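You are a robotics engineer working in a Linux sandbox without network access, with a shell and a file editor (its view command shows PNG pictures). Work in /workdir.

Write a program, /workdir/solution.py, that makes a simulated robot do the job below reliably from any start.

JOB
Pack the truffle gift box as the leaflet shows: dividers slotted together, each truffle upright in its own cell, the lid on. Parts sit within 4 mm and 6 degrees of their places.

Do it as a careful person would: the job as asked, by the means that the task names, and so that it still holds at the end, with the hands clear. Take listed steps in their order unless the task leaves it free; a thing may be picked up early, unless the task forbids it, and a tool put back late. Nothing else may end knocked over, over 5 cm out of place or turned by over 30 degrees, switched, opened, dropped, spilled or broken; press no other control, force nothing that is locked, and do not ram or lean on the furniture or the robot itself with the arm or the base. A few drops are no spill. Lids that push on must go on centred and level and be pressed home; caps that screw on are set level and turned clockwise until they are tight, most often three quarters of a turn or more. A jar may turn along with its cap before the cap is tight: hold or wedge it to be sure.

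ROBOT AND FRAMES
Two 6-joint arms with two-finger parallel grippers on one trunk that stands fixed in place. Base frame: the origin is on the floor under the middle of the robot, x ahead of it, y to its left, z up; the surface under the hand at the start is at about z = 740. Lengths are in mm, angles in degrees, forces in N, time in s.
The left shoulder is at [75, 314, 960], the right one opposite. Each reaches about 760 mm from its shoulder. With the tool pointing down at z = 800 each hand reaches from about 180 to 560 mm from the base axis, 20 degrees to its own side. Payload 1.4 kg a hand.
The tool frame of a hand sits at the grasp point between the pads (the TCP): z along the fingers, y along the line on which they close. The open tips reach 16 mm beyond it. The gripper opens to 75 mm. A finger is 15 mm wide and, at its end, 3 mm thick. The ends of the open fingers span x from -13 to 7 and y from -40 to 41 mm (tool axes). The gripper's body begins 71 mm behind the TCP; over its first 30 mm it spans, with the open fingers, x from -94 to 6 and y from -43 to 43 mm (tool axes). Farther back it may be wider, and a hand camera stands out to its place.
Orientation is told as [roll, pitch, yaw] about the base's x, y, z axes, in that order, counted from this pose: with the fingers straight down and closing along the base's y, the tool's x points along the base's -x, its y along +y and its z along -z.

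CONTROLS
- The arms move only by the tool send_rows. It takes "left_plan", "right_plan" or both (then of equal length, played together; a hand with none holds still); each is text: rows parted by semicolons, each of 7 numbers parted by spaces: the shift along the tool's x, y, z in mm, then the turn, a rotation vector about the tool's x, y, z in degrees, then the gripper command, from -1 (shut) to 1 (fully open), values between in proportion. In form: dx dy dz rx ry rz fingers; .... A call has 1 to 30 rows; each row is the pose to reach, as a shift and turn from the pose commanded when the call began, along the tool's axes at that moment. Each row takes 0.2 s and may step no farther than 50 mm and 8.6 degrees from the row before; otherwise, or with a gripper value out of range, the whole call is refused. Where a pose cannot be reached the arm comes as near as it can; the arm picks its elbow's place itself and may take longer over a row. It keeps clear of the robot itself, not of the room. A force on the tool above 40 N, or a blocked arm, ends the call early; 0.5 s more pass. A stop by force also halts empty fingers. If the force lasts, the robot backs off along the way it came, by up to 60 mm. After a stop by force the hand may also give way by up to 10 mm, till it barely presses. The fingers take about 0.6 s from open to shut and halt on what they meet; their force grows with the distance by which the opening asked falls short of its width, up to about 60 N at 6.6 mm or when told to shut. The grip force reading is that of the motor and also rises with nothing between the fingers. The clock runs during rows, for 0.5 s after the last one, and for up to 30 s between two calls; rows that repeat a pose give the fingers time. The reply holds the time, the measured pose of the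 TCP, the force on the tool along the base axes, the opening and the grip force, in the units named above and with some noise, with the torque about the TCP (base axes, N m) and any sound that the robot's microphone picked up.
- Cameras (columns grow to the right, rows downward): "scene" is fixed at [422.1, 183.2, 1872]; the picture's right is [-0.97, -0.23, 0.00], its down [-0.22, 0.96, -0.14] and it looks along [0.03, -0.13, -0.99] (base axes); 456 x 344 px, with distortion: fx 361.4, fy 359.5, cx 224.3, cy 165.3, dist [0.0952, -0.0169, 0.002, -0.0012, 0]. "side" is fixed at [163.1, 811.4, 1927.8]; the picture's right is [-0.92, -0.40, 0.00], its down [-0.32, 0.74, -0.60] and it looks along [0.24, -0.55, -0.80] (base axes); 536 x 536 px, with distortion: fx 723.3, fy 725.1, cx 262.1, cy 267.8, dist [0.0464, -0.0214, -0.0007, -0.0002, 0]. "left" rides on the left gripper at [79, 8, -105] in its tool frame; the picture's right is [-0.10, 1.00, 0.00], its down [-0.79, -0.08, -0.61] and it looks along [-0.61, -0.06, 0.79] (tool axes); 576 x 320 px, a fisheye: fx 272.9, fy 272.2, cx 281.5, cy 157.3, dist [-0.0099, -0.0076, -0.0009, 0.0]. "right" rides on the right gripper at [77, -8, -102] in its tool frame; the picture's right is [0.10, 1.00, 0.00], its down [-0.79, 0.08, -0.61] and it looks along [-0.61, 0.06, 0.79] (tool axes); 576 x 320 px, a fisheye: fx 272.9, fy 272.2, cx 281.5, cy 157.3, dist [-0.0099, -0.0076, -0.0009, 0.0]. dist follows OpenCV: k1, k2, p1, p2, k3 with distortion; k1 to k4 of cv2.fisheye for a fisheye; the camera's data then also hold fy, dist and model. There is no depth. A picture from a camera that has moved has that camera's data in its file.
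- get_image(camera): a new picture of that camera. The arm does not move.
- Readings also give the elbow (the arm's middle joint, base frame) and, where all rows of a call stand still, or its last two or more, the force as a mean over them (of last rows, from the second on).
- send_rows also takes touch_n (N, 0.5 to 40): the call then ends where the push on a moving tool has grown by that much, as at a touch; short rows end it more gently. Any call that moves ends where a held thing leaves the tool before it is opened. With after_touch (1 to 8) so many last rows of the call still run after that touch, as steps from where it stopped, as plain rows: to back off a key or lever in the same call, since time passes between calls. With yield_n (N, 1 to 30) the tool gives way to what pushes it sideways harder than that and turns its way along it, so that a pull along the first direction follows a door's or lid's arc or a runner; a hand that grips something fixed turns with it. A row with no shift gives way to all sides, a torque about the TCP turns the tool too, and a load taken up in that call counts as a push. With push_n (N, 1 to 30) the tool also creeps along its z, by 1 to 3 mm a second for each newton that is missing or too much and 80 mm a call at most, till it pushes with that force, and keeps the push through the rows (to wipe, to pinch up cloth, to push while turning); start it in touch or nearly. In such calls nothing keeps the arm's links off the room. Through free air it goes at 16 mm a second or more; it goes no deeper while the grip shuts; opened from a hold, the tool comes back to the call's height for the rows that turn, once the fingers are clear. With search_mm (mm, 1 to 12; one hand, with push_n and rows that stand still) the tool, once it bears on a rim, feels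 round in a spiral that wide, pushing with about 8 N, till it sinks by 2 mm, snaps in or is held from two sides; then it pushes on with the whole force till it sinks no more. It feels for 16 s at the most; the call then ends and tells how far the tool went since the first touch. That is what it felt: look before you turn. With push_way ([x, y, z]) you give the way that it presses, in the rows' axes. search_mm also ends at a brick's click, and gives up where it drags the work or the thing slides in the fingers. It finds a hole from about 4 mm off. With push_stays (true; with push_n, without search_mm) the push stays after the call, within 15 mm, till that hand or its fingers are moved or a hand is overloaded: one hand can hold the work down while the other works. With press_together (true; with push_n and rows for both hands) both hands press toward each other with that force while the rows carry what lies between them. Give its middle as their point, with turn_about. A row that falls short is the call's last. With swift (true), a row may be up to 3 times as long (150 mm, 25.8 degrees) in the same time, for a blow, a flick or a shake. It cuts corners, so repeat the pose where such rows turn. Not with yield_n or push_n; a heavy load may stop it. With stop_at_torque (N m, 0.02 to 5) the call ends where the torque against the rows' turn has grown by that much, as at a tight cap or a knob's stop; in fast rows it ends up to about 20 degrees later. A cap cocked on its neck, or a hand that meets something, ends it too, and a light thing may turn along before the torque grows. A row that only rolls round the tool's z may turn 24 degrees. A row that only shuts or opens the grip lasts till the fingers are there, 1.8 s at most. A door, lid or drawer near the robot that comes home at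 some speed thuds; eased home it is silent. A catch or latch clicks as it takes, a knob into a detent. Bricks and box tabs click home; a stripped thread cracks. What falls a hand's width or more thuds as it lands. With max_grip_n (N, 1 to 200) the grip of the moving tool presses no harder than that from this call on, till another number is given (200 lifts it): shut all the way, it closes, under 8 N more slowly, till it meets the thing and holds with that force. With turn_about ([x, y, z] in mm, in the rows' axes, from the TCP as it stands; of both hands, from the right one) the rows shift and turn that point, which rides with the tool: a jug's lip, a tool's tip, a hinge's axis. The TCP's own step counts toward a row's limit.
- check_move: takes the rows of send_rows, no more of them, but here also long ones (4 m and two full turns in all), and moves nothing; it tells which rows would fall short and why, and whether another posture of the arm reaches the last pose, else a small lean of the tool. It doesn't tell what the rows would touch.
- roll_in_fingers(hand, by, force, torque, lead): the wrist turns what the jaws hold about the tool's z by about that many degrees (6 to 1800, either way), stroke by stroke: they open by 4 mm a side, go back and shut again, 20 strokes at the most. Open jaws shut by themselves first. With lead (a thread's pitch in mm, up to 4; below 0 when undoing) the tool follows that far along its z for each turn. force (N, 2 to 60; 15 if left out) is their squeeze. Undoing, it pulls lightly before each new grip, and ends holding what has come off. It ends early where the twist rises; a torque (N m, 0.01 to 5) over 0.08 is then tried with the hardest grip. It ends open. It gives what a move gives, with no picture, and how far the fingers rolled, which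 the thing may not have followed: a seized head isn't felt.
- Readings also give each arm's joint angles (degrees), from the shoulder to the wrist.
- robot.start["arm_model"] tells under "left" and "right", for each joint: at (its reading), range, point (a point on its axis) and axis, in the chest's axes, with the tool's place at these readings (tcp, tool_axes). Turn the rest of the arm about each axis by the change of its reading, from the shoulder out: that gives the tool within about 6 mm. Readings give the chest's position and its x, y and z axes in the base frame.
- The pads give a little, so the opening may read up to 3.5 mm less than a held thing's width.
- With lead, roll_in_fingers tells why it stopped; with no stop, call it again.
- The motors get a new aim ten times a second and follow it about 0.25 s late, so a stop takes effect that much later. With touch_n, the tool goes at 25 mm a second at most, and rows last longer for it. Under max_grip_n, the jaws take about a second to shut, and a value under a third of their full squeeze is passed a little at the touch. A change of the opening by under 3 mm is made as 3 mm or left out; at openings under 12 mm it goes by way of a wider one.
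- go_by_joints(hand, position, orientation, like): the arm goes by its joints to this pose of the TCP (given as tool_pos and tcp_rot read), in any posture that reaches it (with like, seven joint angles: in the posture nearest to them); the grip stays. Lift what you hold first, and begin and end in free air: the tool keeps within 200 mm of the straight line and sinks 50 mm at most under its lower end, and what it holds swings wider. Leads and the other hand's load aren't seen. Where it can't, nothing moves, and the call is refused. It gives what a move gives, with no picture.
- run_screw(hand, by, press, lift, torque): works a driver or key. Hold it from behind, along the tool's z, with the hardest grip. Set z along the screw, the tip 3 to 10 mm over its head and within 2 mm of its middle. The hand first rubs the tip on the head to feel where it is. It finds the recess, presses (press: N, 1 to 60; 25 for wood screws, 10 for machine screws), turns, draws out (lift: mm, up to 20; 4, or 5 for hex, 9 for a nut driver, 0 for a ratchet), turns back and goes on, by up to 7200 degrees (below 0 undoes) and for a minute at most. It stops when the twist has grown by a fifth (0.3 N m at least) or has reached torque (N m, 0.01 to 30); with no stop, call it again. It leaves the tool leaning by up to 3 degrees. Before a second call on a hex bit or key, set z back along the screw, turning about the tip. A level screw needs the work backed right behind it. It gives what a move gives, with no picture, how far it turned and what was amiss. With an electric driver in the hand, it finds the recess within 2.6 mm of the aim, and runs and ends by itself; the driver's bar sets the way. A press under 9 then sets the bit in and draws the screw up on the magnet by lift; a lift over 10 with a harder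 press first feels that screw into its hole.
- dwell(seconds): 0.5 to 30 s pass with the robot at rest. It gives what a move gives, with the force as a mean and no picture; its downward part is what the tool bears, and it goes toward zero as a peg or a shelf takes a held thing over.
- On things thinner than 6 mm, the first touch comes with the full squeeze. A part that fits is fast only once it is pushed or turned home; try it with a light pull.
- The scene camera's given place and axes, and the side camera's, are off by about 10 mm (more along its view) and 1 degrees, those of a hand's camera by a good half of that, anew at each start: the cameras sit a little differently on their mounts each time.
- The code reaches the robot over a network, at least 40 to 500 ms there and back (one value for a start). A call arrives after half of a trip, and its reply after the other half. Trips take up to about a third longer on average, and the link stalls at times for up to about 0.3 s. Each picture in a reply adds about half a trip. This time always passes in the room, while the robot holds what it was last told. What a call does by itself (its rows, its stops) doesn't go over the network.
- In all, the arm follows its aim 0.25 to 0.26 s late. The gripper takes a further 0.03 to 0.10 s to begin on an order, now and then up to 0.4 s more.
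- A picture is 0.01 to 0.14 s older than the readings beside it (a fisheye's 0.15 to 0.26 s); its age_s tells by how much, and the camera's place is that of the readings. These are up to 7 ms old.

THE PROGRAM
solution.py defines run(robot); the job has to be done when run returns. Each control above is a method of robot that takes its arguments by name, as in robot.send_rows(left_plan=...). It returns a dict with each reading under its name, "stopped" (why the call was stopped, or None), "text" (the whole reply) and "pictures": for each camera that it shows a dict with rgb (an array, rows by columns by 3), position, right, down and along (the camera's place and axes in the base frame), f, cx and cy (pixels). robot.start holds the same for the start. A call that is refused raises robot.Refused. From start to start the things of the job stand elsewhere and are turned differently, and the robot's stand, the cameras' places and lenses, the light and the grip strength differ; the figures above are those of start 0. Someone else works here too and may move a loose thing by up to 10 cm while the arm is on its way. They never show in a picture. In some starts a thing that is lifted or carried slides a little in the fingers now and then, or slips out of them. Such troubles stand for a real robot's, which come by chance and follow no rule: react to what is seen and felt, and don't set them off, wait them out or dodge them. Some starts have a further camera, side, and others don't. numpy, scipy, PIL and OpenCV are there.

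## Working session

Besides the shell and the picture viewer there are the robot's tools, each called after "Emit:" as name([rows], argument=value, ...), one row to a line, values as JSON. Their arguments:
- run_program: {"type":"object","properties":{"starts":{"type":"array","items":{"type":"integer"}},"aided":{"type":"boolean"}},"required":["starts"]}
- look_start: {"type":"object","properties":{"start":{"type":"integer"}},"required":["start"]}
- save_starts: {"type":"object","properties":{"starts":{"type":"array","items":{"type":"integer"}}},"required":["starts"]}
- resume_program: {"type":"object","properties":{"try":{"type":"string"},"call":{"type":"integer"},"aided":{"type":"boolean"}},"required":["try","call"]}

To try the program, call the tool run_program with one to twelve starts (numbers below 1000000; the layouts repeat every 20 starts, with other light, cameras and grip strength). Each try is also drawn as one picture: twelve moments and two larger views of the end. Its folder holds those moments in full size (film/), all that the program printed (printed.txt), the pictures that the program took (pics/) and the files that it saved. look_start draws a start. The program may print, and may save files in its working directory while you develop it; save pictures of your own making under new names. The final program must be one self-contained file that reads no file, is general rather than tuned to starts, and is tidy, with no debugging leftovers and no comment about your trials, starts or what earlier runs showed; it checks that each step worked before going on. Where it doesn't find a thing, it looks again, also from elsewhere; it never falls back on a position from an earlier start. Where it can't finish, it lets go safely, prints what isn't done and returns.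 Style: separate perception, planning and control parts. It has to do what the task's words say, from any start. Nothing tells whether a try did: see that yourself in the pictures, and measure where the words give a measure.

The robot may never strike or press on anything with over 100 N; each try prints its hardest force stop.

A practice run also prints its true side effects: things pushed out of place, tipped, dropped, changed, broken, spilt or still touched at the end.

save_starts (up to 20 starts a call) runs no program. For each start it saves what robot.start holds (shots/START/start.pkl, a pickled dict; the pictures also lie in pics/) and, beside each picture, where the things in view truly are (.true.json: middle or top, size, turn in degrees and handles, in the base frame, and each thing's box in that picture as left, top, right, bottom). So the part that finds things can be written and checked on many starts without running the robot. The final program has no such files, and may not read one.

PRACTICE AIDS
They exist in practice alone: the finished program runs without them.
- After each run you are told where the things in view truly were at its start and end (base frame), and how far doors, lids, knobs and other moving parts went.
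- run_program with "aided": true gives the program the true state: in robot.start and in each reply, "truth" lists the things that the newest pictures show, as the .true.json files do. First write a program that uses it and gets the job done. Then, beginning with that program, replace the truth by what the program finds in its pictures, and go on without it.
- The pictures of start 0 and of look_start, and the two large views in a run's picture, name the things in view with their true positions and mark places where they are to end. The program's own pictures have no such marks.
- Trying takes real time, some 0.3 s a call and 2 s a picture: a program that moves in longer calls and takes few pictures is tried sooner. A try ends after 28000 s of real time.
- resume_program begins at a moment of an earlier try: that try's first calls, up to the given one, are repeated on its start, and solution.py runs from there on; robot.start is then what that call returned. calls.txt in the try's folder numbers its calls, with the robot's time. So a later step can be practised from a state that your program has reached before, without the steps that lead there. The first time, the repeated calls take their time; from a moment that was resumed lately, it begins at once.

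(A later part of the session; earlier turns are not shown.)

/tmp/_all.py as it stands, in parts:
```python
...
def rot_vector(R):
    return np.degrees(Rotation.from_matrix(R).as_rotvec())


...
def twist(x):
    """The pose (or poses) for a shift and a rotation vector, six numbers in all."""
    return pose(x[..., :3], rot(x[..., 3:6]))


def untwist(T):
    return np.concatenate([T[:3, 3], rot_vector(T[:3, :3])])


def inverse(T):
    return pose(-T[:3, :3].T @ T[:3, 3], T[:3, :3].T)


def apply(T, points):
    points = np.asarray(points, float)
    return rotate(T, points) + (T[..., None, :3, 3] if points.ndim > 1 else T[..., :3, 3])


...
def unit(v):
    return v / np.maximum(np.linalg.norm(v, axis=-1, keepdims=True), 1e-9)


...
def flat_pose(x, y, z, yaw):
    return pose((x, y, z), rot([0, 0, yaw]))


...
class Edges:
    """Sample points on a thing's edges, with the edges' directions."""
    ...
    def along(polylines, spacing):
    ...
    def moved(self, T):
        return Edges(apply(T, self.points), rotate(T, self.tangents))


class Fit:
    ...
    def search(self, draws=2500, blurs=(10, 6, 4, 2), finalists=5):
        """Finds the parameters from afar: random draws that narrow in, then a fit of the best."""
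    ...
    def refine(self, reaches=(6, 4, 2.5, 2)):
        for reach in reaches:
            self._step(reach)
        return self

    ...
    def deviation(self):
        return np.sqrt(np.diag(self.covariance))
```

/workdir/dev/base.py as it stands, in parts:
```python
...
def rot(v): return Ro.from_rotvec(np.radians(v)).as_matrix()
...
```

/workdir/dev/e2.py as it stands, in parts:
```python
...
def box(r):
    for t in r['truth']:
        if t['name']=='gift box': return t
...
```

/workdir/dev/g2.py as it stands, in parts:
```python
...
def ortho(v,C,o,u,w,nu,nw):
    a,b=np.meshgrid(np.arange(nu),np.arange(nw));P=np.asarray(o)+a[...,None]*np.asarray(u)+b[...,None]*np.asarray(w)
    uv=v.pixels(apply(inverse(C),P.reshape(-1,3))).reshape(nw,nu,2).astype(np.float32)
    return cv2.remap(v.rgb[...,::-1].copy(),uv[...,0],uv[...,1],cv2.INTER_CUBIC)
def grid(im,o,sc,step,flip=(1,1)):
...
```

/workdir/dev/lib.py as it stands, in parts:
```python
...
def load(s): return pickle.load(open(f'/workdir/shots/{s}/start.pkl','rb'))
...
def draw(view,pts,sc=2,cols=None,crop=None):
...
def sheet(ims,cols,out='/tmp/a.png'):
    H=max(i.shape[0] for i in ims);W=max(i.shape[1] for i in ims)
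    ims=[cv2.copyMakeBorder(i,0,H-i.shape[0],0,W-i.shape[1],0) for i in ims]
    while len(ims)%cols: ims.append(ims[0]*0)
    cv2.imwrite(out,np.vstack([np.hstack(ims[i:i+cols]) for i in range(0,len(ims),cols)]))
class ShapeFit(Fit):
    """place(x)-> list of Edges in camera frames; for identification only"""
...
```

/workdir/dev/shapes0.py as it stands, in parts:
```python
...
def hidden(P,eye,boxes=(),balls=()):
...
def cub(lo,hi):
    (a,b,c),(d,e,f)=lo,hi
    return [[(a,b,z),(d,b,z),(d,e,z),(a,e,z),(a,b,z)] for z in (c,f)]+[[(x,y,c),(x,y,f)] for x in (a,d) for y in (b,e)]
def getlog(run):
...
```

View /tmp/a.png

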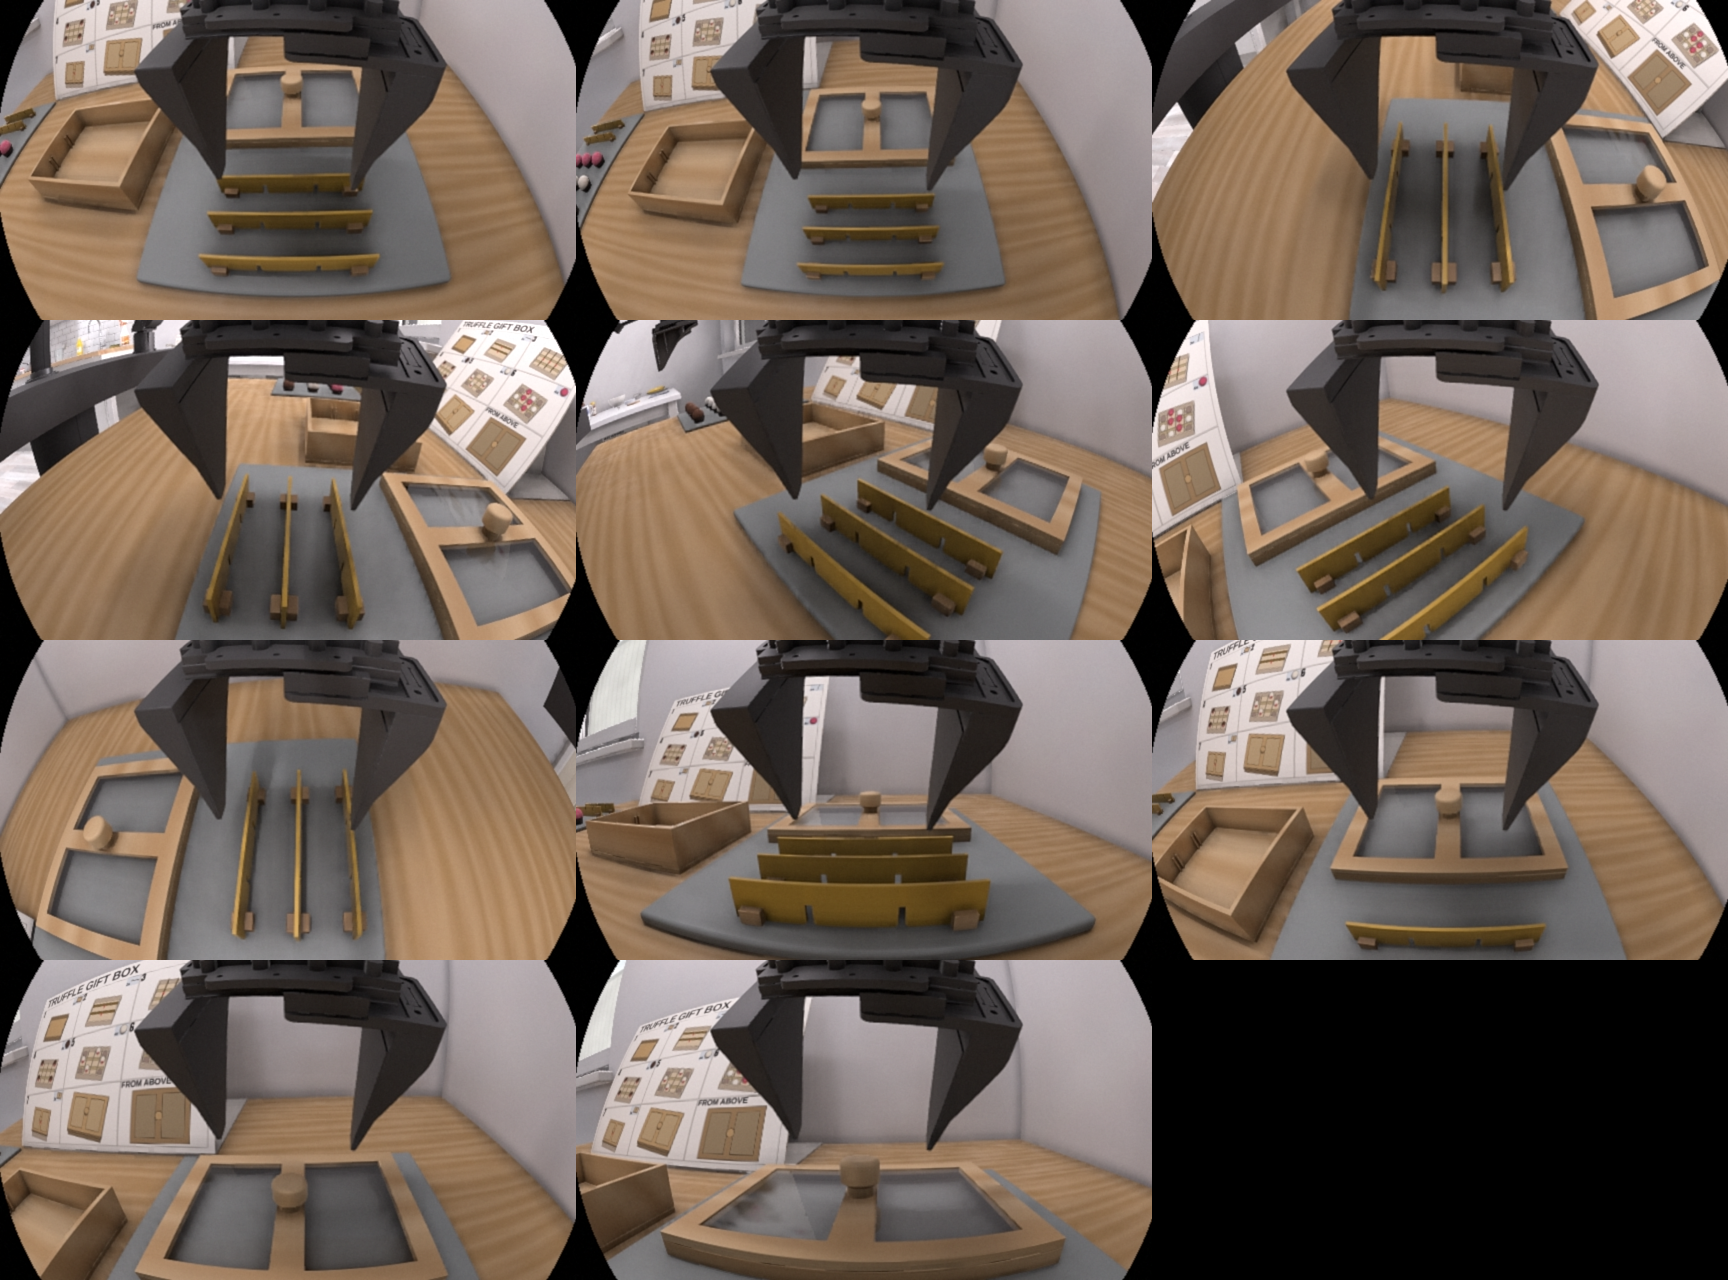

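View /tmp/b.png

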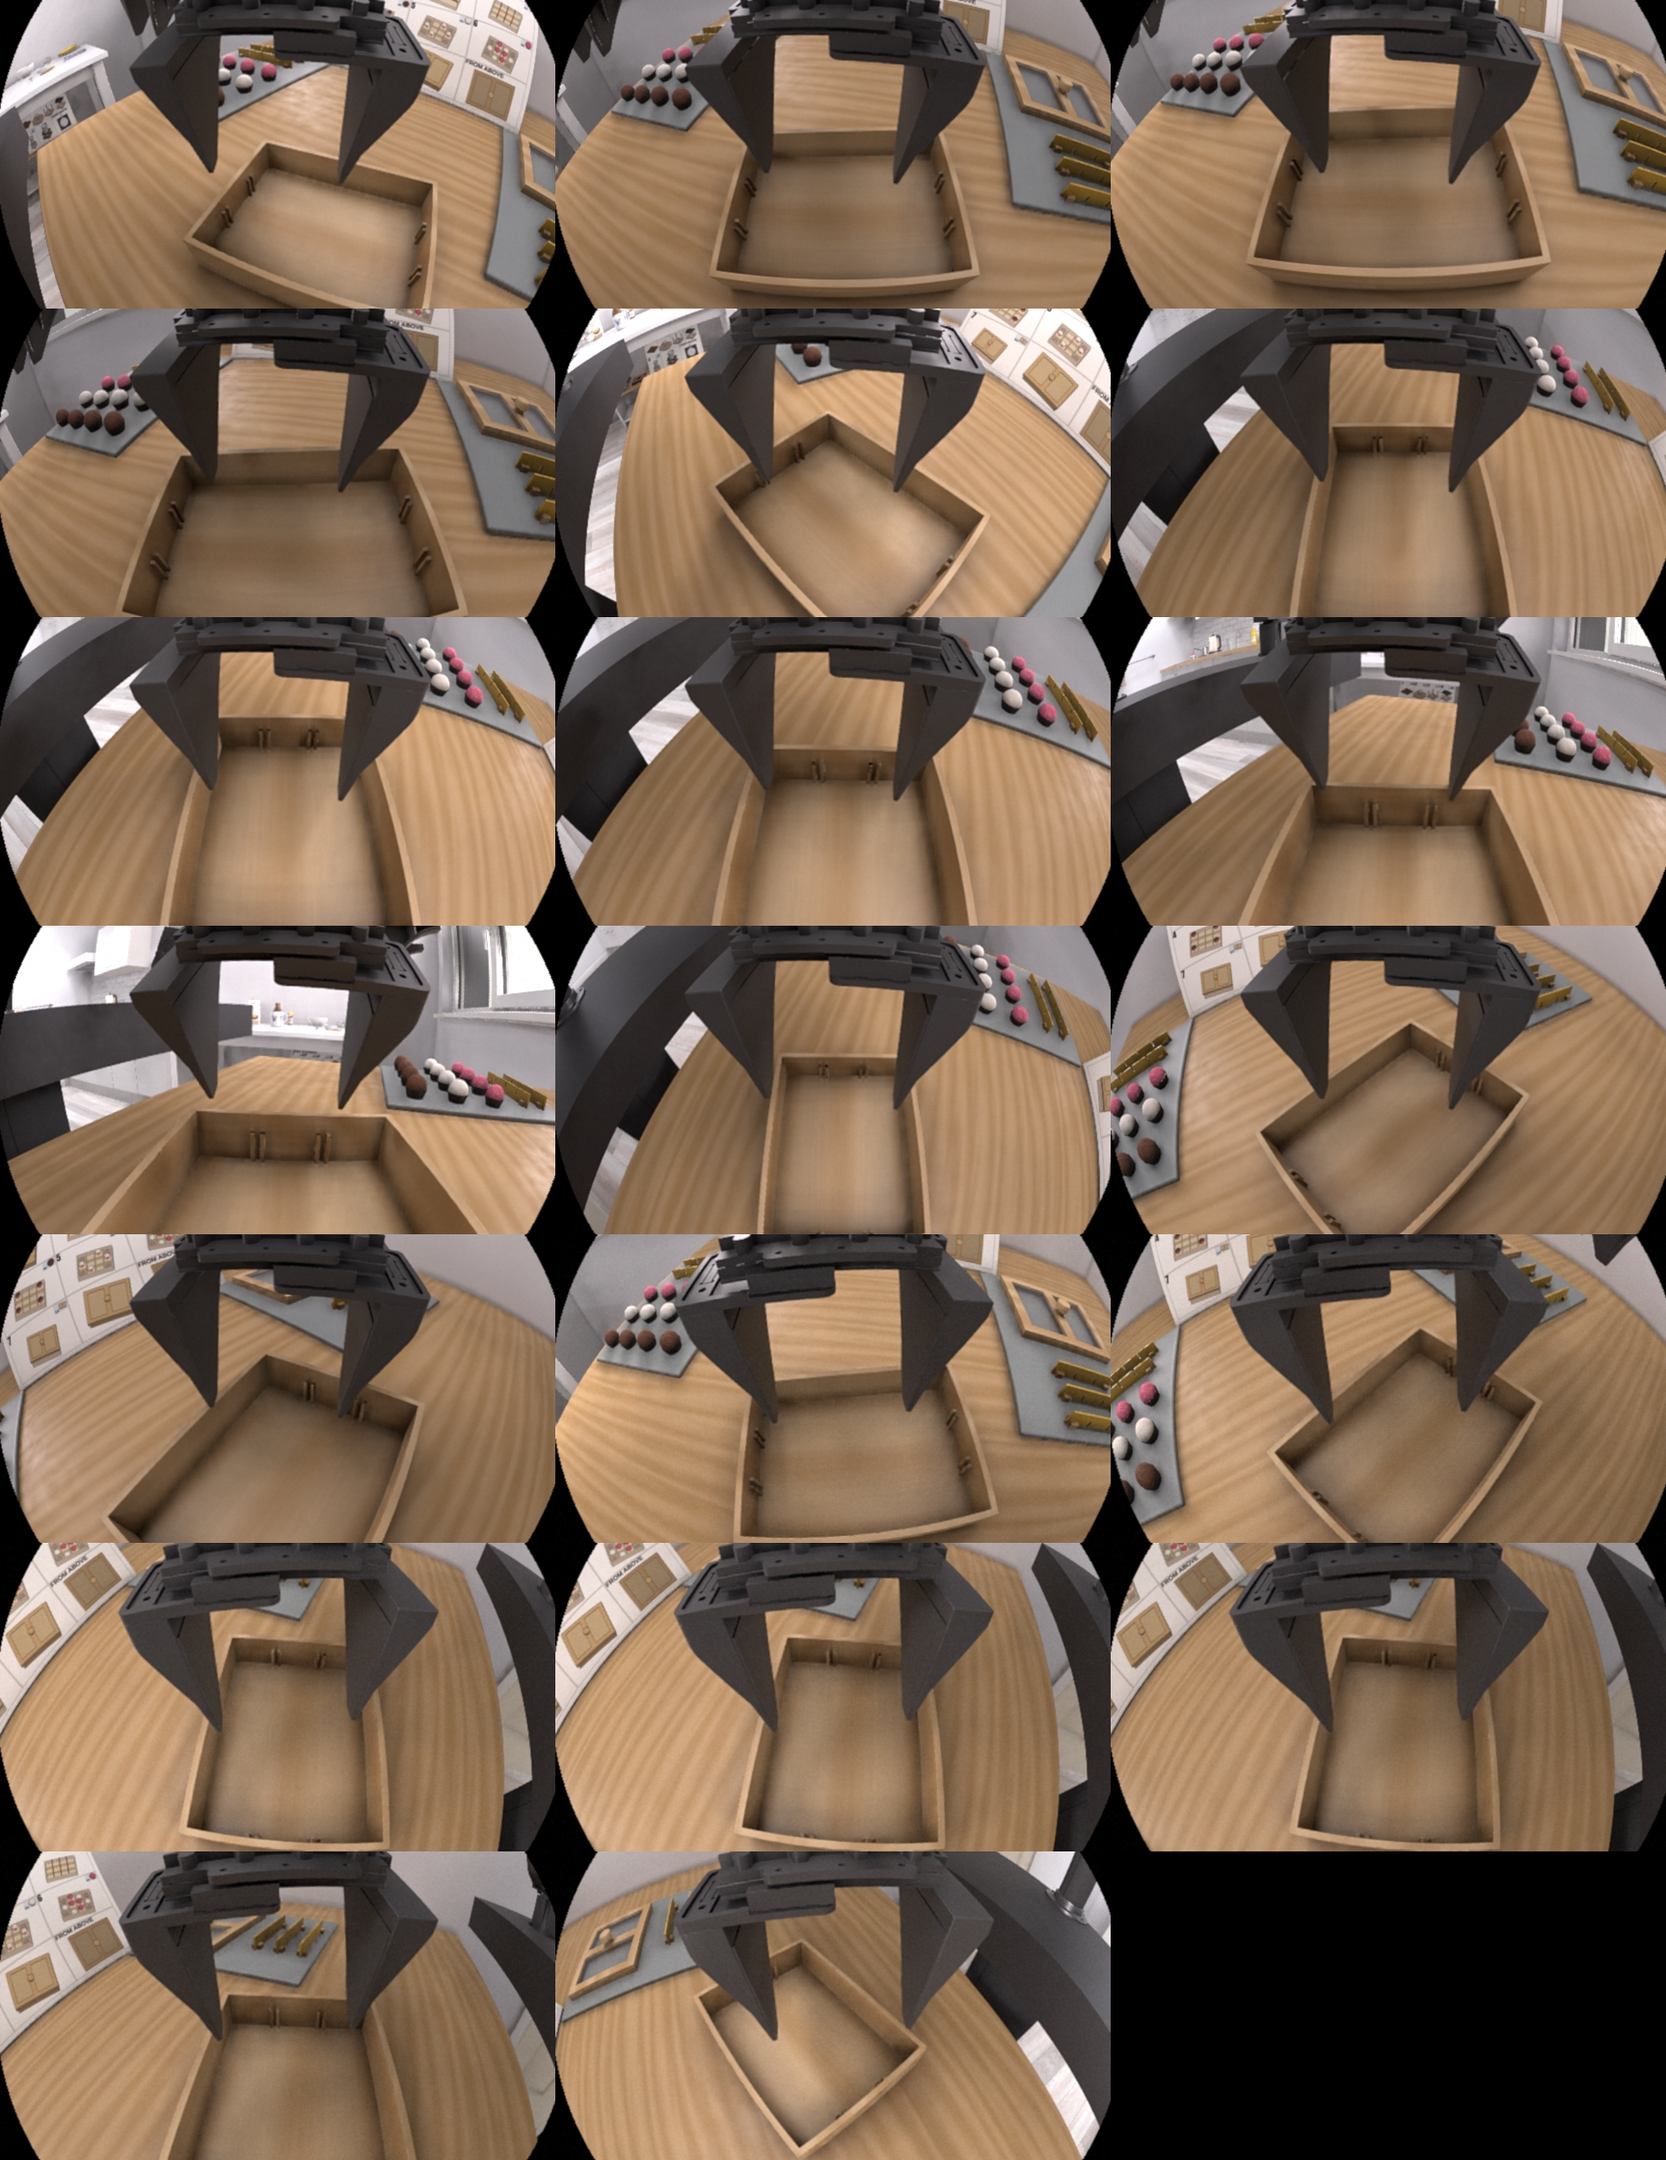

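```bash
cd /workdir/dev; cat > g4.py <<'E'
from shapes0 import *
from g2 import ortho,grid
L,M=getlog('003')
print([t for t in L[55]['truth'] if t['name']=='gift box'])
B=flat_pose(381,0,740,-73)
def rect(a,b,z): return [(-a,-b,z),(a,-b,z),(a,b,z),(-a,b,z),(-a,-b,z)]
def boxedges(eye,p):
    a,b,h,w,fl=p
    E_=Edges.along([rect(a,b,h),rect(a-w,b-w,h),rect(a-w,b-w,fl),rect(a,b,0)]+[[(s*(a-w),t*(b-w),fl),(s*(a-w),t*(b-w),h)] for s in (1,-1) for t in (1,-1)],3)
    return E_
def walls(p):
    a,b,h,w,fl=p
    return [((-a,-b,0),(a,-b+w,h)),((-a,b-w,0),(a,b,h)),((-a,-b,0),(-a+w,b,h)),((a-w,-b,0),(a,b,h)),((-a,-b,0),(a,b,fl))]
p0=np.array([88.5,67.5,39,4,4])
res={};ims=[]
for i in list(range(48,64))+[66,67]:
    e=L[i];v=e['view'];T=e['T'];x0=np.zeros(6)
    for it in range(2):
        eye=(inverse(B)@T@twist(x0)@e['M'])[:3,3]
        E_=boxedges(eye,p0);E_=E_[~hidden(E_.points,eye,walls(p0))].moved(B)
        f=Fit([(v,E_,lambda x:inverse(e['M'])@twist(x)@inverse(T))],[6,6,6,3,3,3])
        if it==0: f.search()
        else: f.x=xs;f.refine()
        xs=f.x;x0=untwist(inverse(twist(f.x)))
    Tt=T@twist(x0);res[i]=Tt
    print(i,round(f.support,2),'world err',Tt[:3,3]-T[:3,3],rot_vector(Tt[:3,:3]@T[:3,:3].T),'tool',x0[3:],f.deviation)
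    ims.append(draw(v,apply(inverse(Tt@e['M']),E_.points),1.5))
pickle.dump(res,open('/tmp/box.pkl','wb'))
sheet([ims[k] for k in (1,4,7,9,13,15)],2)
E
python g4.py
```

```text
left [ 0.18 -1.04  8.2  -0.57 -0.75 -0.3 ] 0.998046875 [0.27 0.32 0.23 0.16 0.11 0.09]
right [ 5.41  2.63 14.34  0.07 -0.26 -0.12] 1.0 [0.28 0.34 0.25 0.17 0.11 0.09]
left [ 0.18 -1.04  8.2  -0.57 -0.75 -0.3 ] 0.998046875 [0.27 0.32 0.23 0.16 0.11 0.09]
right [ 5.41  2.63 14.34  0.07 -0.26 -0.12] 1.0 [0.28 0.34 0.25 0.17 0.11 0.09]
[{'name': 'gift box', 'centre': [381.0, 0.0, 759.0], 'size': [177.0, 135.0, 39.0], 'yaw': -73.0, 'tilt': 0, 'foot_top_z': [740.0, 779.0]}]
48 0.87 world err [-10.47   4.91  -0.09] [ 3.8   0.19 -4.42] tool [-2.22 -2.28  4.89] [0.19 0.35 0.17 0.17 0.12 0.09]
49 0.83 world err [-7.1   3.59 -0.59] [ 3.61 -0.93 -5.12] tool [-3.16 -1.95  5.12] [0.14 0.47 0.14 0.27 0.11 0.08]
50 0.79 world err [-6.76  3.55 -0.7 ] [ 3.24 -0.98 -5.21] tool [-2.8  -1.88  5.22] [0.1  0.39 0.12 0.27 0.09 0.08]
51 0.8 world err [-7.    3.78 -0.41] [ 4.06 -0.18 -4.48] tool [-3.06 -1.36  5.04] [0.34 0.26 0.2  0.19 0.16 0.08]
52 0.85 world err [-10.4    2.04  -2.44] [ 3.54 -0.86 -5.46] tool [-0.91 -3.5   5.47] [0.22 0.24 0.18 0.13 0.16 0.1 ]
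53 0.76 world err [-9.86 -0.22 -3.37] [ 3.04  0.45 -5.05] tool [ 0.4  -3.07  5.03] [0.85 0.35 0.24 0.22 0.27 0.09]
54 0.67 world err [-9.37 -1.06 -2.6 ] [ 3.3   0.56 -5.1 ] tool [ 0.4  -3.33  5.09] [0.88 0.3  0.25 0.24 0.26 0.12]
55 0.73 world err [-10.49   0.03  -3.42] [ 3.17  1.07 -4.84] tool [-0.08 -3.35  4.84] [0.51 0.27 0.22 0.23 0.25 0.11]
56 0.58 world err [-6.57 -5.1   3.05] [ 3.03  1.81 -3.97] tool [ 0.52 -3.43  4.01] [0.37 0.24 0.33 0.22 0.19 0.1 ]
57 0.56 world err [-6.28 -7.09  5.23] [ 2.72  2.49 -2.94] tool [ 0.33 -3.34  3.31] [0.27 0.22 0.37 0.18 0.13 0.09]
58 0.84 world err [-11.1    2.21  -5.93] [ 3.25  0.07 -5.21] tool [-0.   -3.12  5.29] [1.05 0.51 0.24 0.23 0.33 0.1 ]
59 0.74 world err [-6.06  8.33  4.09] [ 2.34 -0.45 -5.04] tool [-2.27  0.72  5.04] [0.22 0.22 0.2  0.14 0.17 0.09]
60 0.74 world err [-3.38  4.08  2.59] [ 3.27 -1.44 -5.32] tool [-2.44  1.18  5.81] [0.25 0.26 0.14 0.21 0.16 0.1 ]
61 0.76 world err [1.63 8.85 0.77] [3.04 2.17 2.02] tool [-3.55  1.21 -1.99] [0.17 0.51 0.16 0.28 0.14 0.08]
62 0.71 world err [ 2.28 11.35  2.05] [2.87 2.64 2.23] tool [-1.33  3.67 -2.23] [0.24 0.28 0.2  0.17 0.18 0.09]
63 0.73 world err [ 2.7  15.14 -0.3 ] [1.88 3.12 2.21] tool [ 2.05  3.02 -2.21] [0.16 0.35 0.16 0.23 0.12 0.08]
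66 0.75 world err [ 0.07 14.76 -4.51] [2.08 3.78 1.53] tool [ 1.92  3.46 -2.3 ] [0.64 0.35 0.33 0.21 0.2  0.11]
67 0.79 world err [ 3.28 14.1  -0.18] [2.73 3.35 2.  ] tool [ 4.07  1.38 -2.04] [0.25 0.26 0.3  0.14 0.17 0.07]
```

View /tmp/a.png

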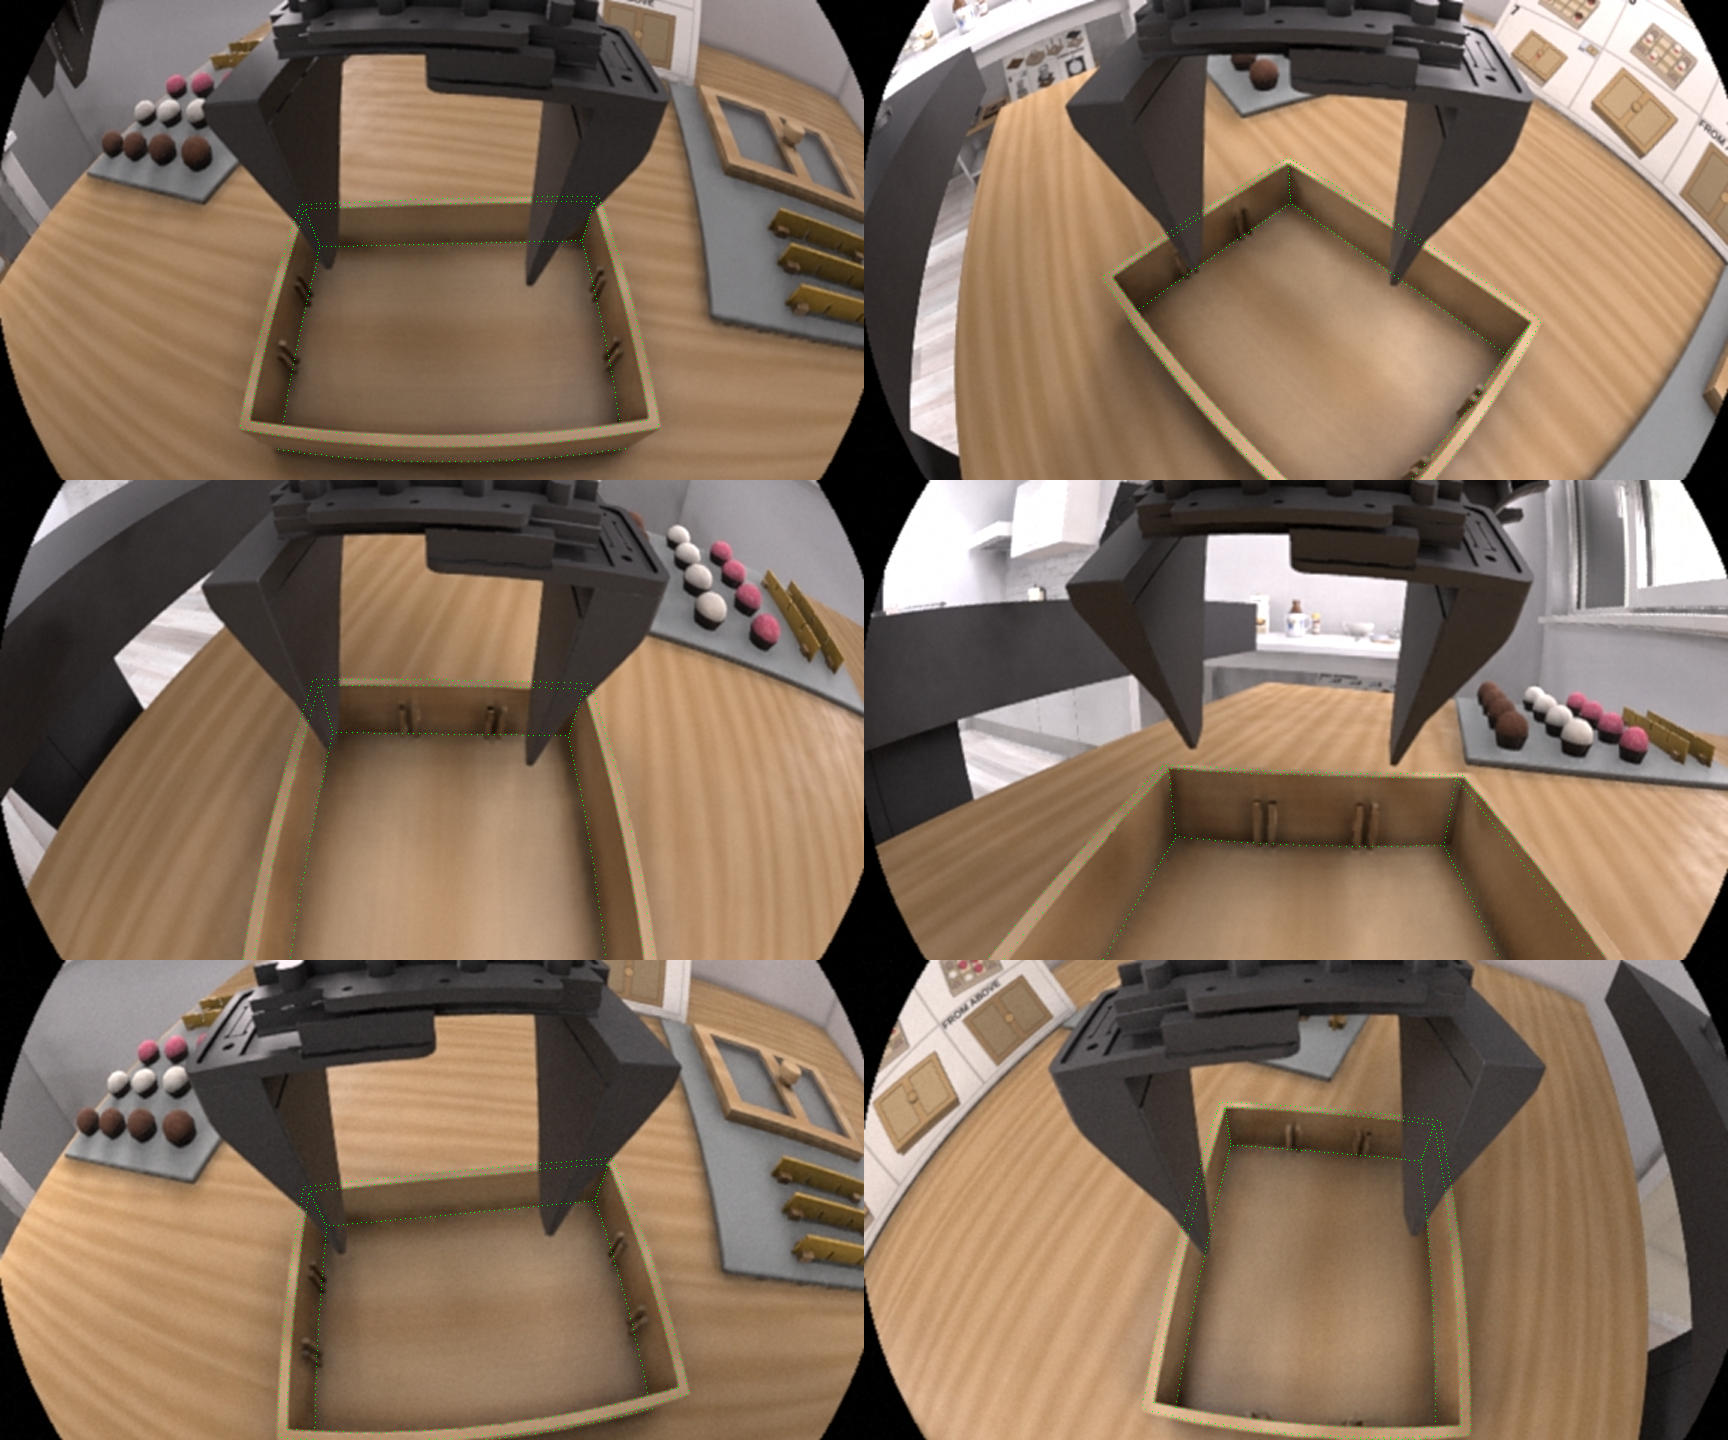

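```bash
cd /workdir/dev; cat > g5.py <<'E'
from shapes0 import *
from g2 import ortho,grid,L,M
res=pickle.load(open('/tmp/box.pkl','rb'))
B=flat_pose(381,0,740,-73)
def rect(a,b,z): return [(-a,-b,z),(a,-b,z),(a,b,z),(-a,b,z),(-a,-b,z)]
def lines(p):
    a,b,h,w,fl=p
    return [rect(a,b,h),rect(a-w,b-w,h),rect(a-w,b-w,fl),rect(a,b,0)]+[[(s*(a-w),t*(b-w),fl),(s*(a-w),t*(b-w),h)] for s in (1,-1) for t in (1,-1)]+[[(s*a,t*b,0),(s*a,t*b,h)] for s in (1,-1) for t in (1,-1)]
def sample(ls,n=24):
    P=[];D=[]
    for l in ls:
        l=np.array(l,float)
        for a,b in zip(l[:-1],l[1:]):
            k=n if len(l)>2 else 6
            P.append(a+(np.arange(k)[:,None]+.5)/k*(b-a));D.append(np.tile(unit(b-a),(k,1)))
    return Edges(np.vstack(P),np.vstack(D))
def walls(p):
    a,b,h,w,fl=p
    return [((-a,-b,0),(a,-b+w,h)),((-a,b-w,0),(a,b,h)),((-a,-b,0),(-a+w,b,h)),((a-w,-b,0),(a,b,h)),((-a,-b,0),(a,b,fl))]
p0=np.array([88.5,67.5,39,4,4]);ids=list(res)
C={i:inverse(res[i]@L[i]['M'])@B for i in ids}
vis={i:~hidden(sample(lines(p0)).points,inverse(C[i])[:3,3],walls(p0)) for i in ids}
def place(x):
    E_=sample(lines(p0+x[:5]))
    return [E_[vis[i]].moved(C[i]@twist(x[5+6*k:11+6*k])) for k,i in enumerate(ids)]
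f=ShapeFit([L[i]['view'] for i in ids],place,[.01,1,2,1,2]+[3,3,3,2,2,2]*len(ids)).refine((3,2,2,1.5,1.5))
print(p0+f.x[:5],f.deviation[:5],f.support)
for k,i in enumerate(ids): C[i]=C[i]@twist(f.x[5+6*k:11+6*k])
pickle.dump(C,open('/tmp/boxC.pkl','wb'))
ims=[]
for i,sg in ((57,-1),(56,-1),(55,-1),(60,1),(66,1)):
    ims.append(grid(ortho(L[i]['view'],inverse(C[i]),[sg*82.5,-40,42],[0,.08,0],[0,0,-.08],1000,530),(-40,42),.08,5,(1,-1)))
sheet(ims,2)
E
python g5.py
```

```text
left [ 0.18 -1.04  8.2  -0.57 -0.75 -0.3 ] 0.998046875 [0.27 0.32 0.23 0.16 0.11 0.09]
right [ 5.41  2.63 14.34  0.07 -0.26 -0.12] 1.0 [0.28 0.34 0.25 0.17 0.11 0.09]
[88.5  67.27 38.81  4.86  4.91] [0.01 0.06 0.47 0.04 0.47] 0.8619673009916913
```

View /tmp/a.png

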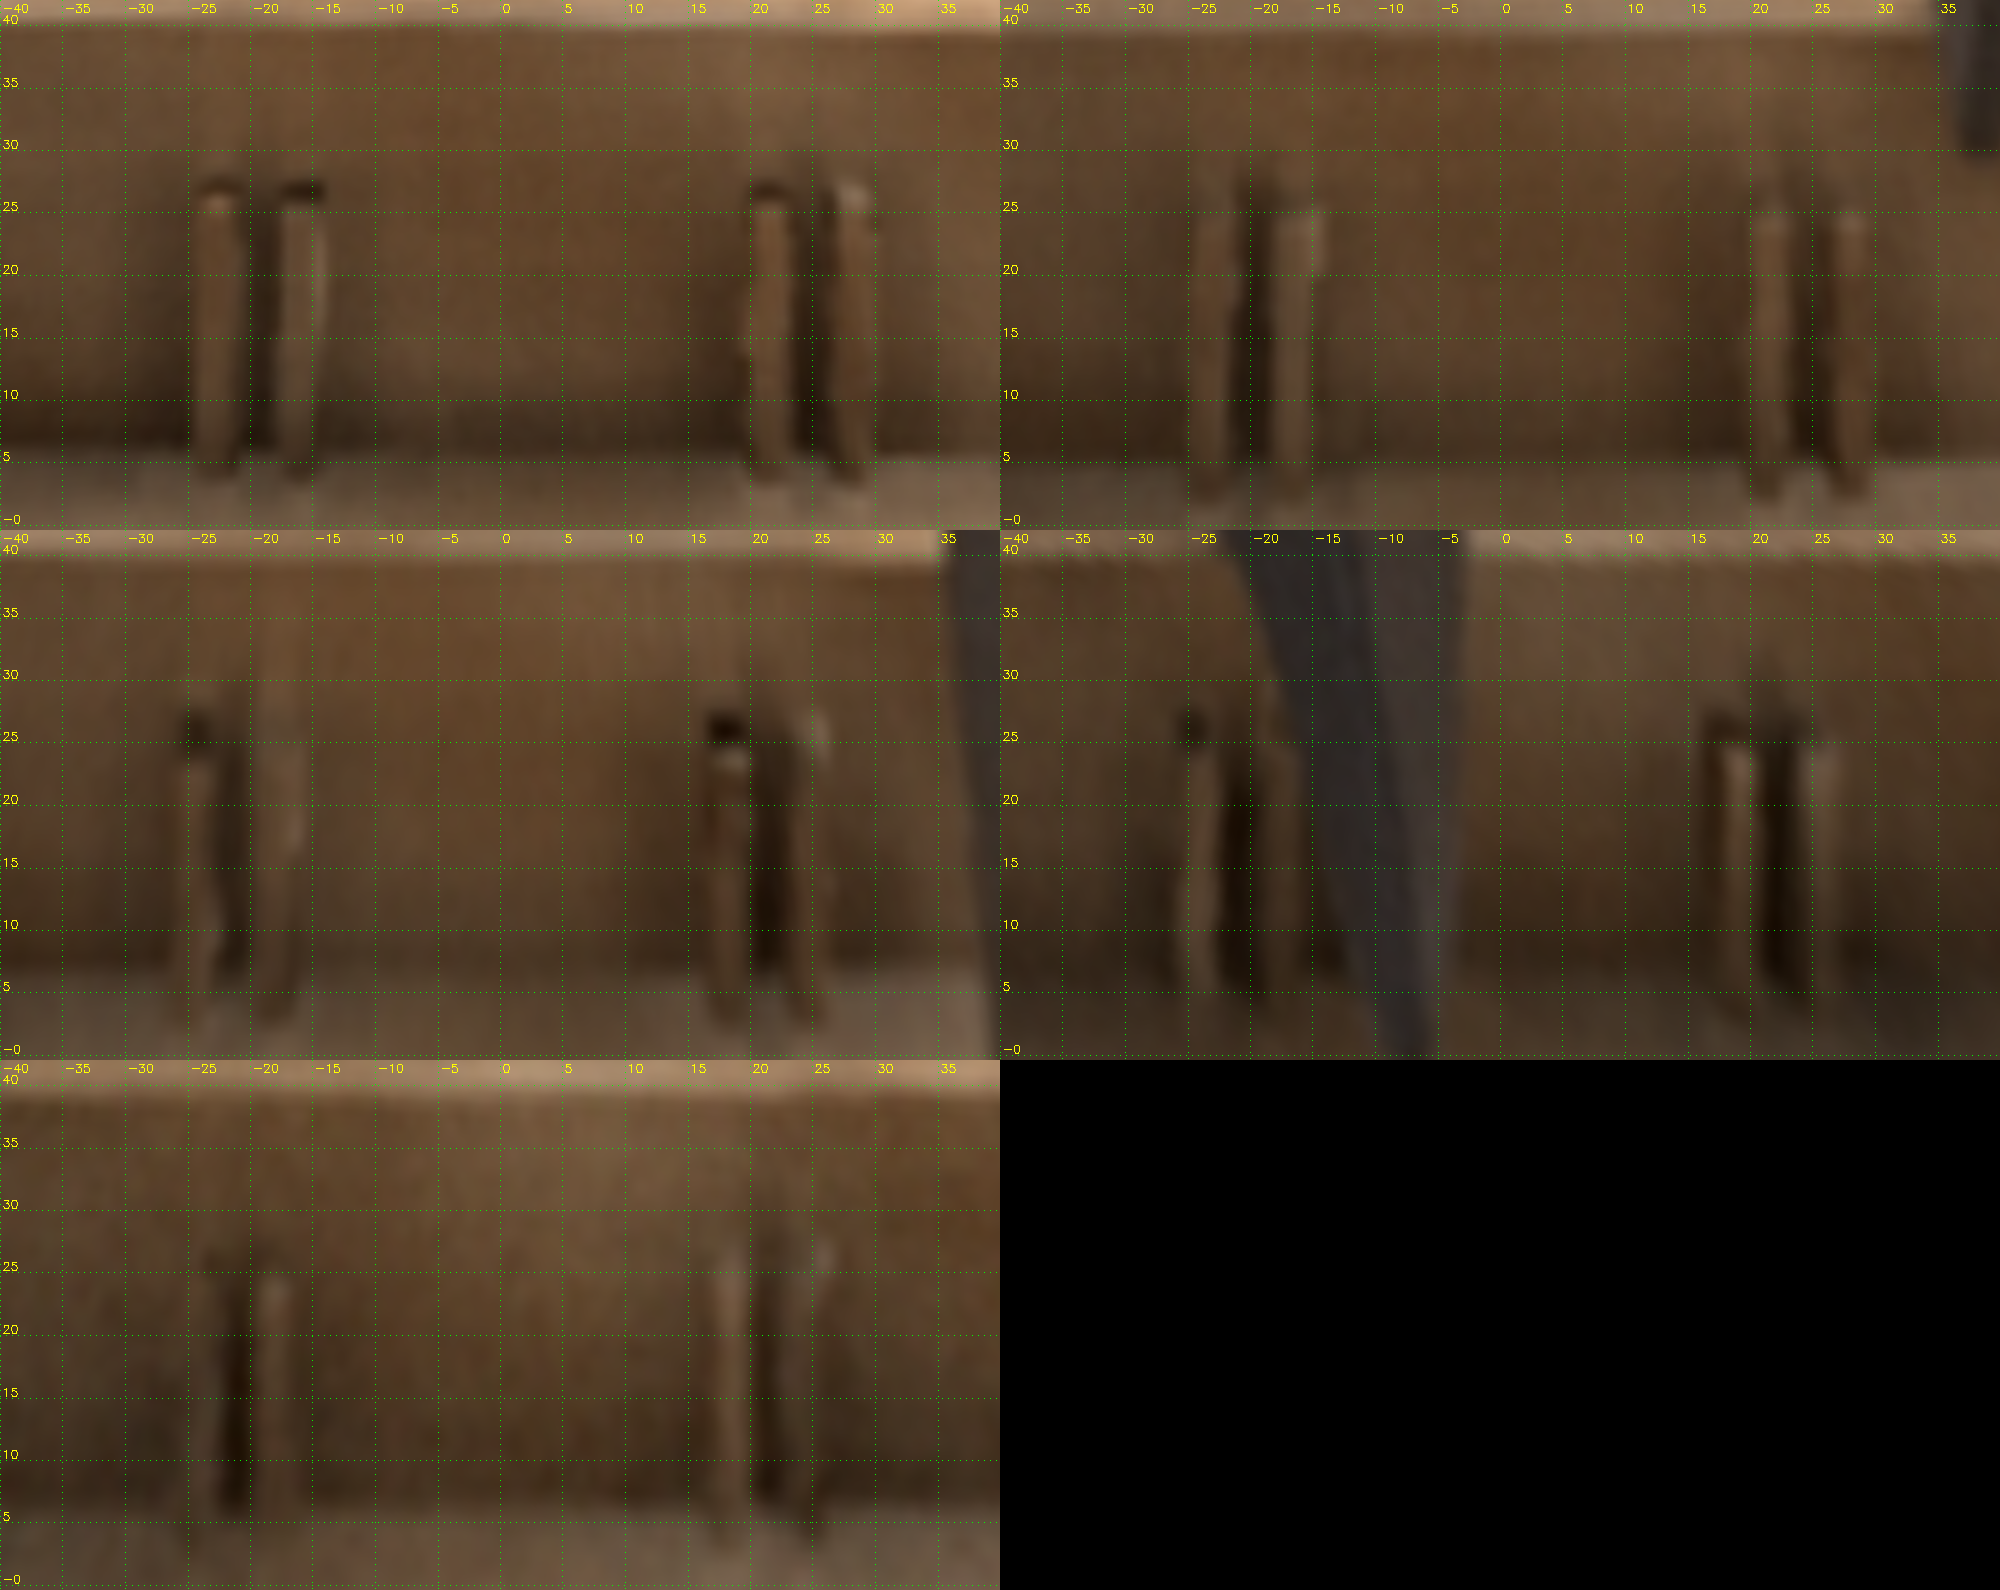

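```bash
cd /workdir/dev; cat > g6.py <<'E'
from shapes0 import *
from g2 import ortho,grid,L,M
DV=[((x-1,-336,748),(x+1,-214,770)) for x in (448,483,518)]
res={};ims=[]
Rerr=rot([3.3,-0.9,-5.1])
for i in range(33,42):
    e=L[i];v=e['view'];T=e['T'].copy();T[:3,:3]=Rerr@T[:3,:3];T[:3,3]+=[-7,3,-2];x0=np.zeros(6)
    for it in range(2):
        eye=(T@twist(x0)@e['M'])[:3,3]
        E_=Edges.along([l for d in DV for l in cub(*d)],2.5)
        E_=E_[~hidden(E_.points,eye,DV)]
        f=Fit([(v,E_,lambda x:inverse(e['M'])@twist(x)@inverse(T))],[4,4,4,1.5,1.5,1.])
        if it==0: f.search()
        else: f.x=xs;f.refine()
        xs=f.x;x0=untwist(inverse(twist(f.x)))
    Tt=T@twist(x0);res[i]=Tt;T=e['T']
    print(i,round(f.support,2),'world err',Tt[:3,3]-T[:3,3],rot_vector(Tt[:3,:3]@T[:3,:3].T),f.deviation)
    ims.append(draw(v,apply(inverse(Tt@e['M']),E_.points),1.5))
pickle.dump(res,open('/tmp/rmat.pkl','wb'))
ims=[grid(ortho(L[i]['view'],res[i]@L[i]['M'],[400,-140,z],[.4,0,0],[0,-.4,0],900,700),(400,-140),.4,20,(1,-1)) for i,z in ((34,748),(35,748),(35,760),(39,760))]
sheet(ims,2)
E
python g6.py
```

```text
left [ 0.18 -1.04  8.2  -0.57 -0.75 -0.3 ] 0.998046875 [0.27 0.32 0.23 0.16 0.11 0.09]
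right [ 5.41  2.63 14.34  0.07 -0.26 -0.12] 1.0 [0.28 0.34 0.25 0.17 0.11 0.09]
33 0.95 world err [-0.44 -0.59  0.98] [ 2.8  -3.61 -4.94] [0.21 0.69 0.32 0.44 0.19 0.21]
34 0.95 world err [-0.78  0.29  0.19] [ 2.55 -3.53 -4.91] [0.41 1.21 0.46 0.51 0.23 0.22]
35 0.85 world err [-5.39 -2.85 -0.  ] [ 3.46 -2.53 -5.07] [0.24 0.17 0.22 0.23 0.3  0.06]
36 0.92 world err [-3.13 -3.96  3.91] [ 2.56 -1.73 -4.54] [0.19 0.15 0.2  0.19 0.23 0.1 ]
37 0.89 world err [-3.49 -1.94  4.96] [ 3.81 -1.91 -4.04] [0.14 0.15 0.25 0.18 0.19 0.11]
38 0.9 world err [ 1.82 -0.43  4.5 ] [ 3.62 -4.73 -3.64] [0.25 0.21 0.24 0.21 0.25 0.14]
39 0.88 world err [ 3.93 -4.32  5.31] [ 1.98 -2.98 -4.75] [0.29 0.18 0.24 0.24 0.35 0.06]
40 0.85 world err [-3.58 -1.27  9.39] [ 4.95 -3.99 -2.12] [0.09 0.18 0.19 0.26 0.1  0.13]
41 0.88 world err [-0.19  1.27  2.75] [ 3.1  -2.24 -4.19] [0.49 1.28 0.87 1.08 0.51 0.23]
```

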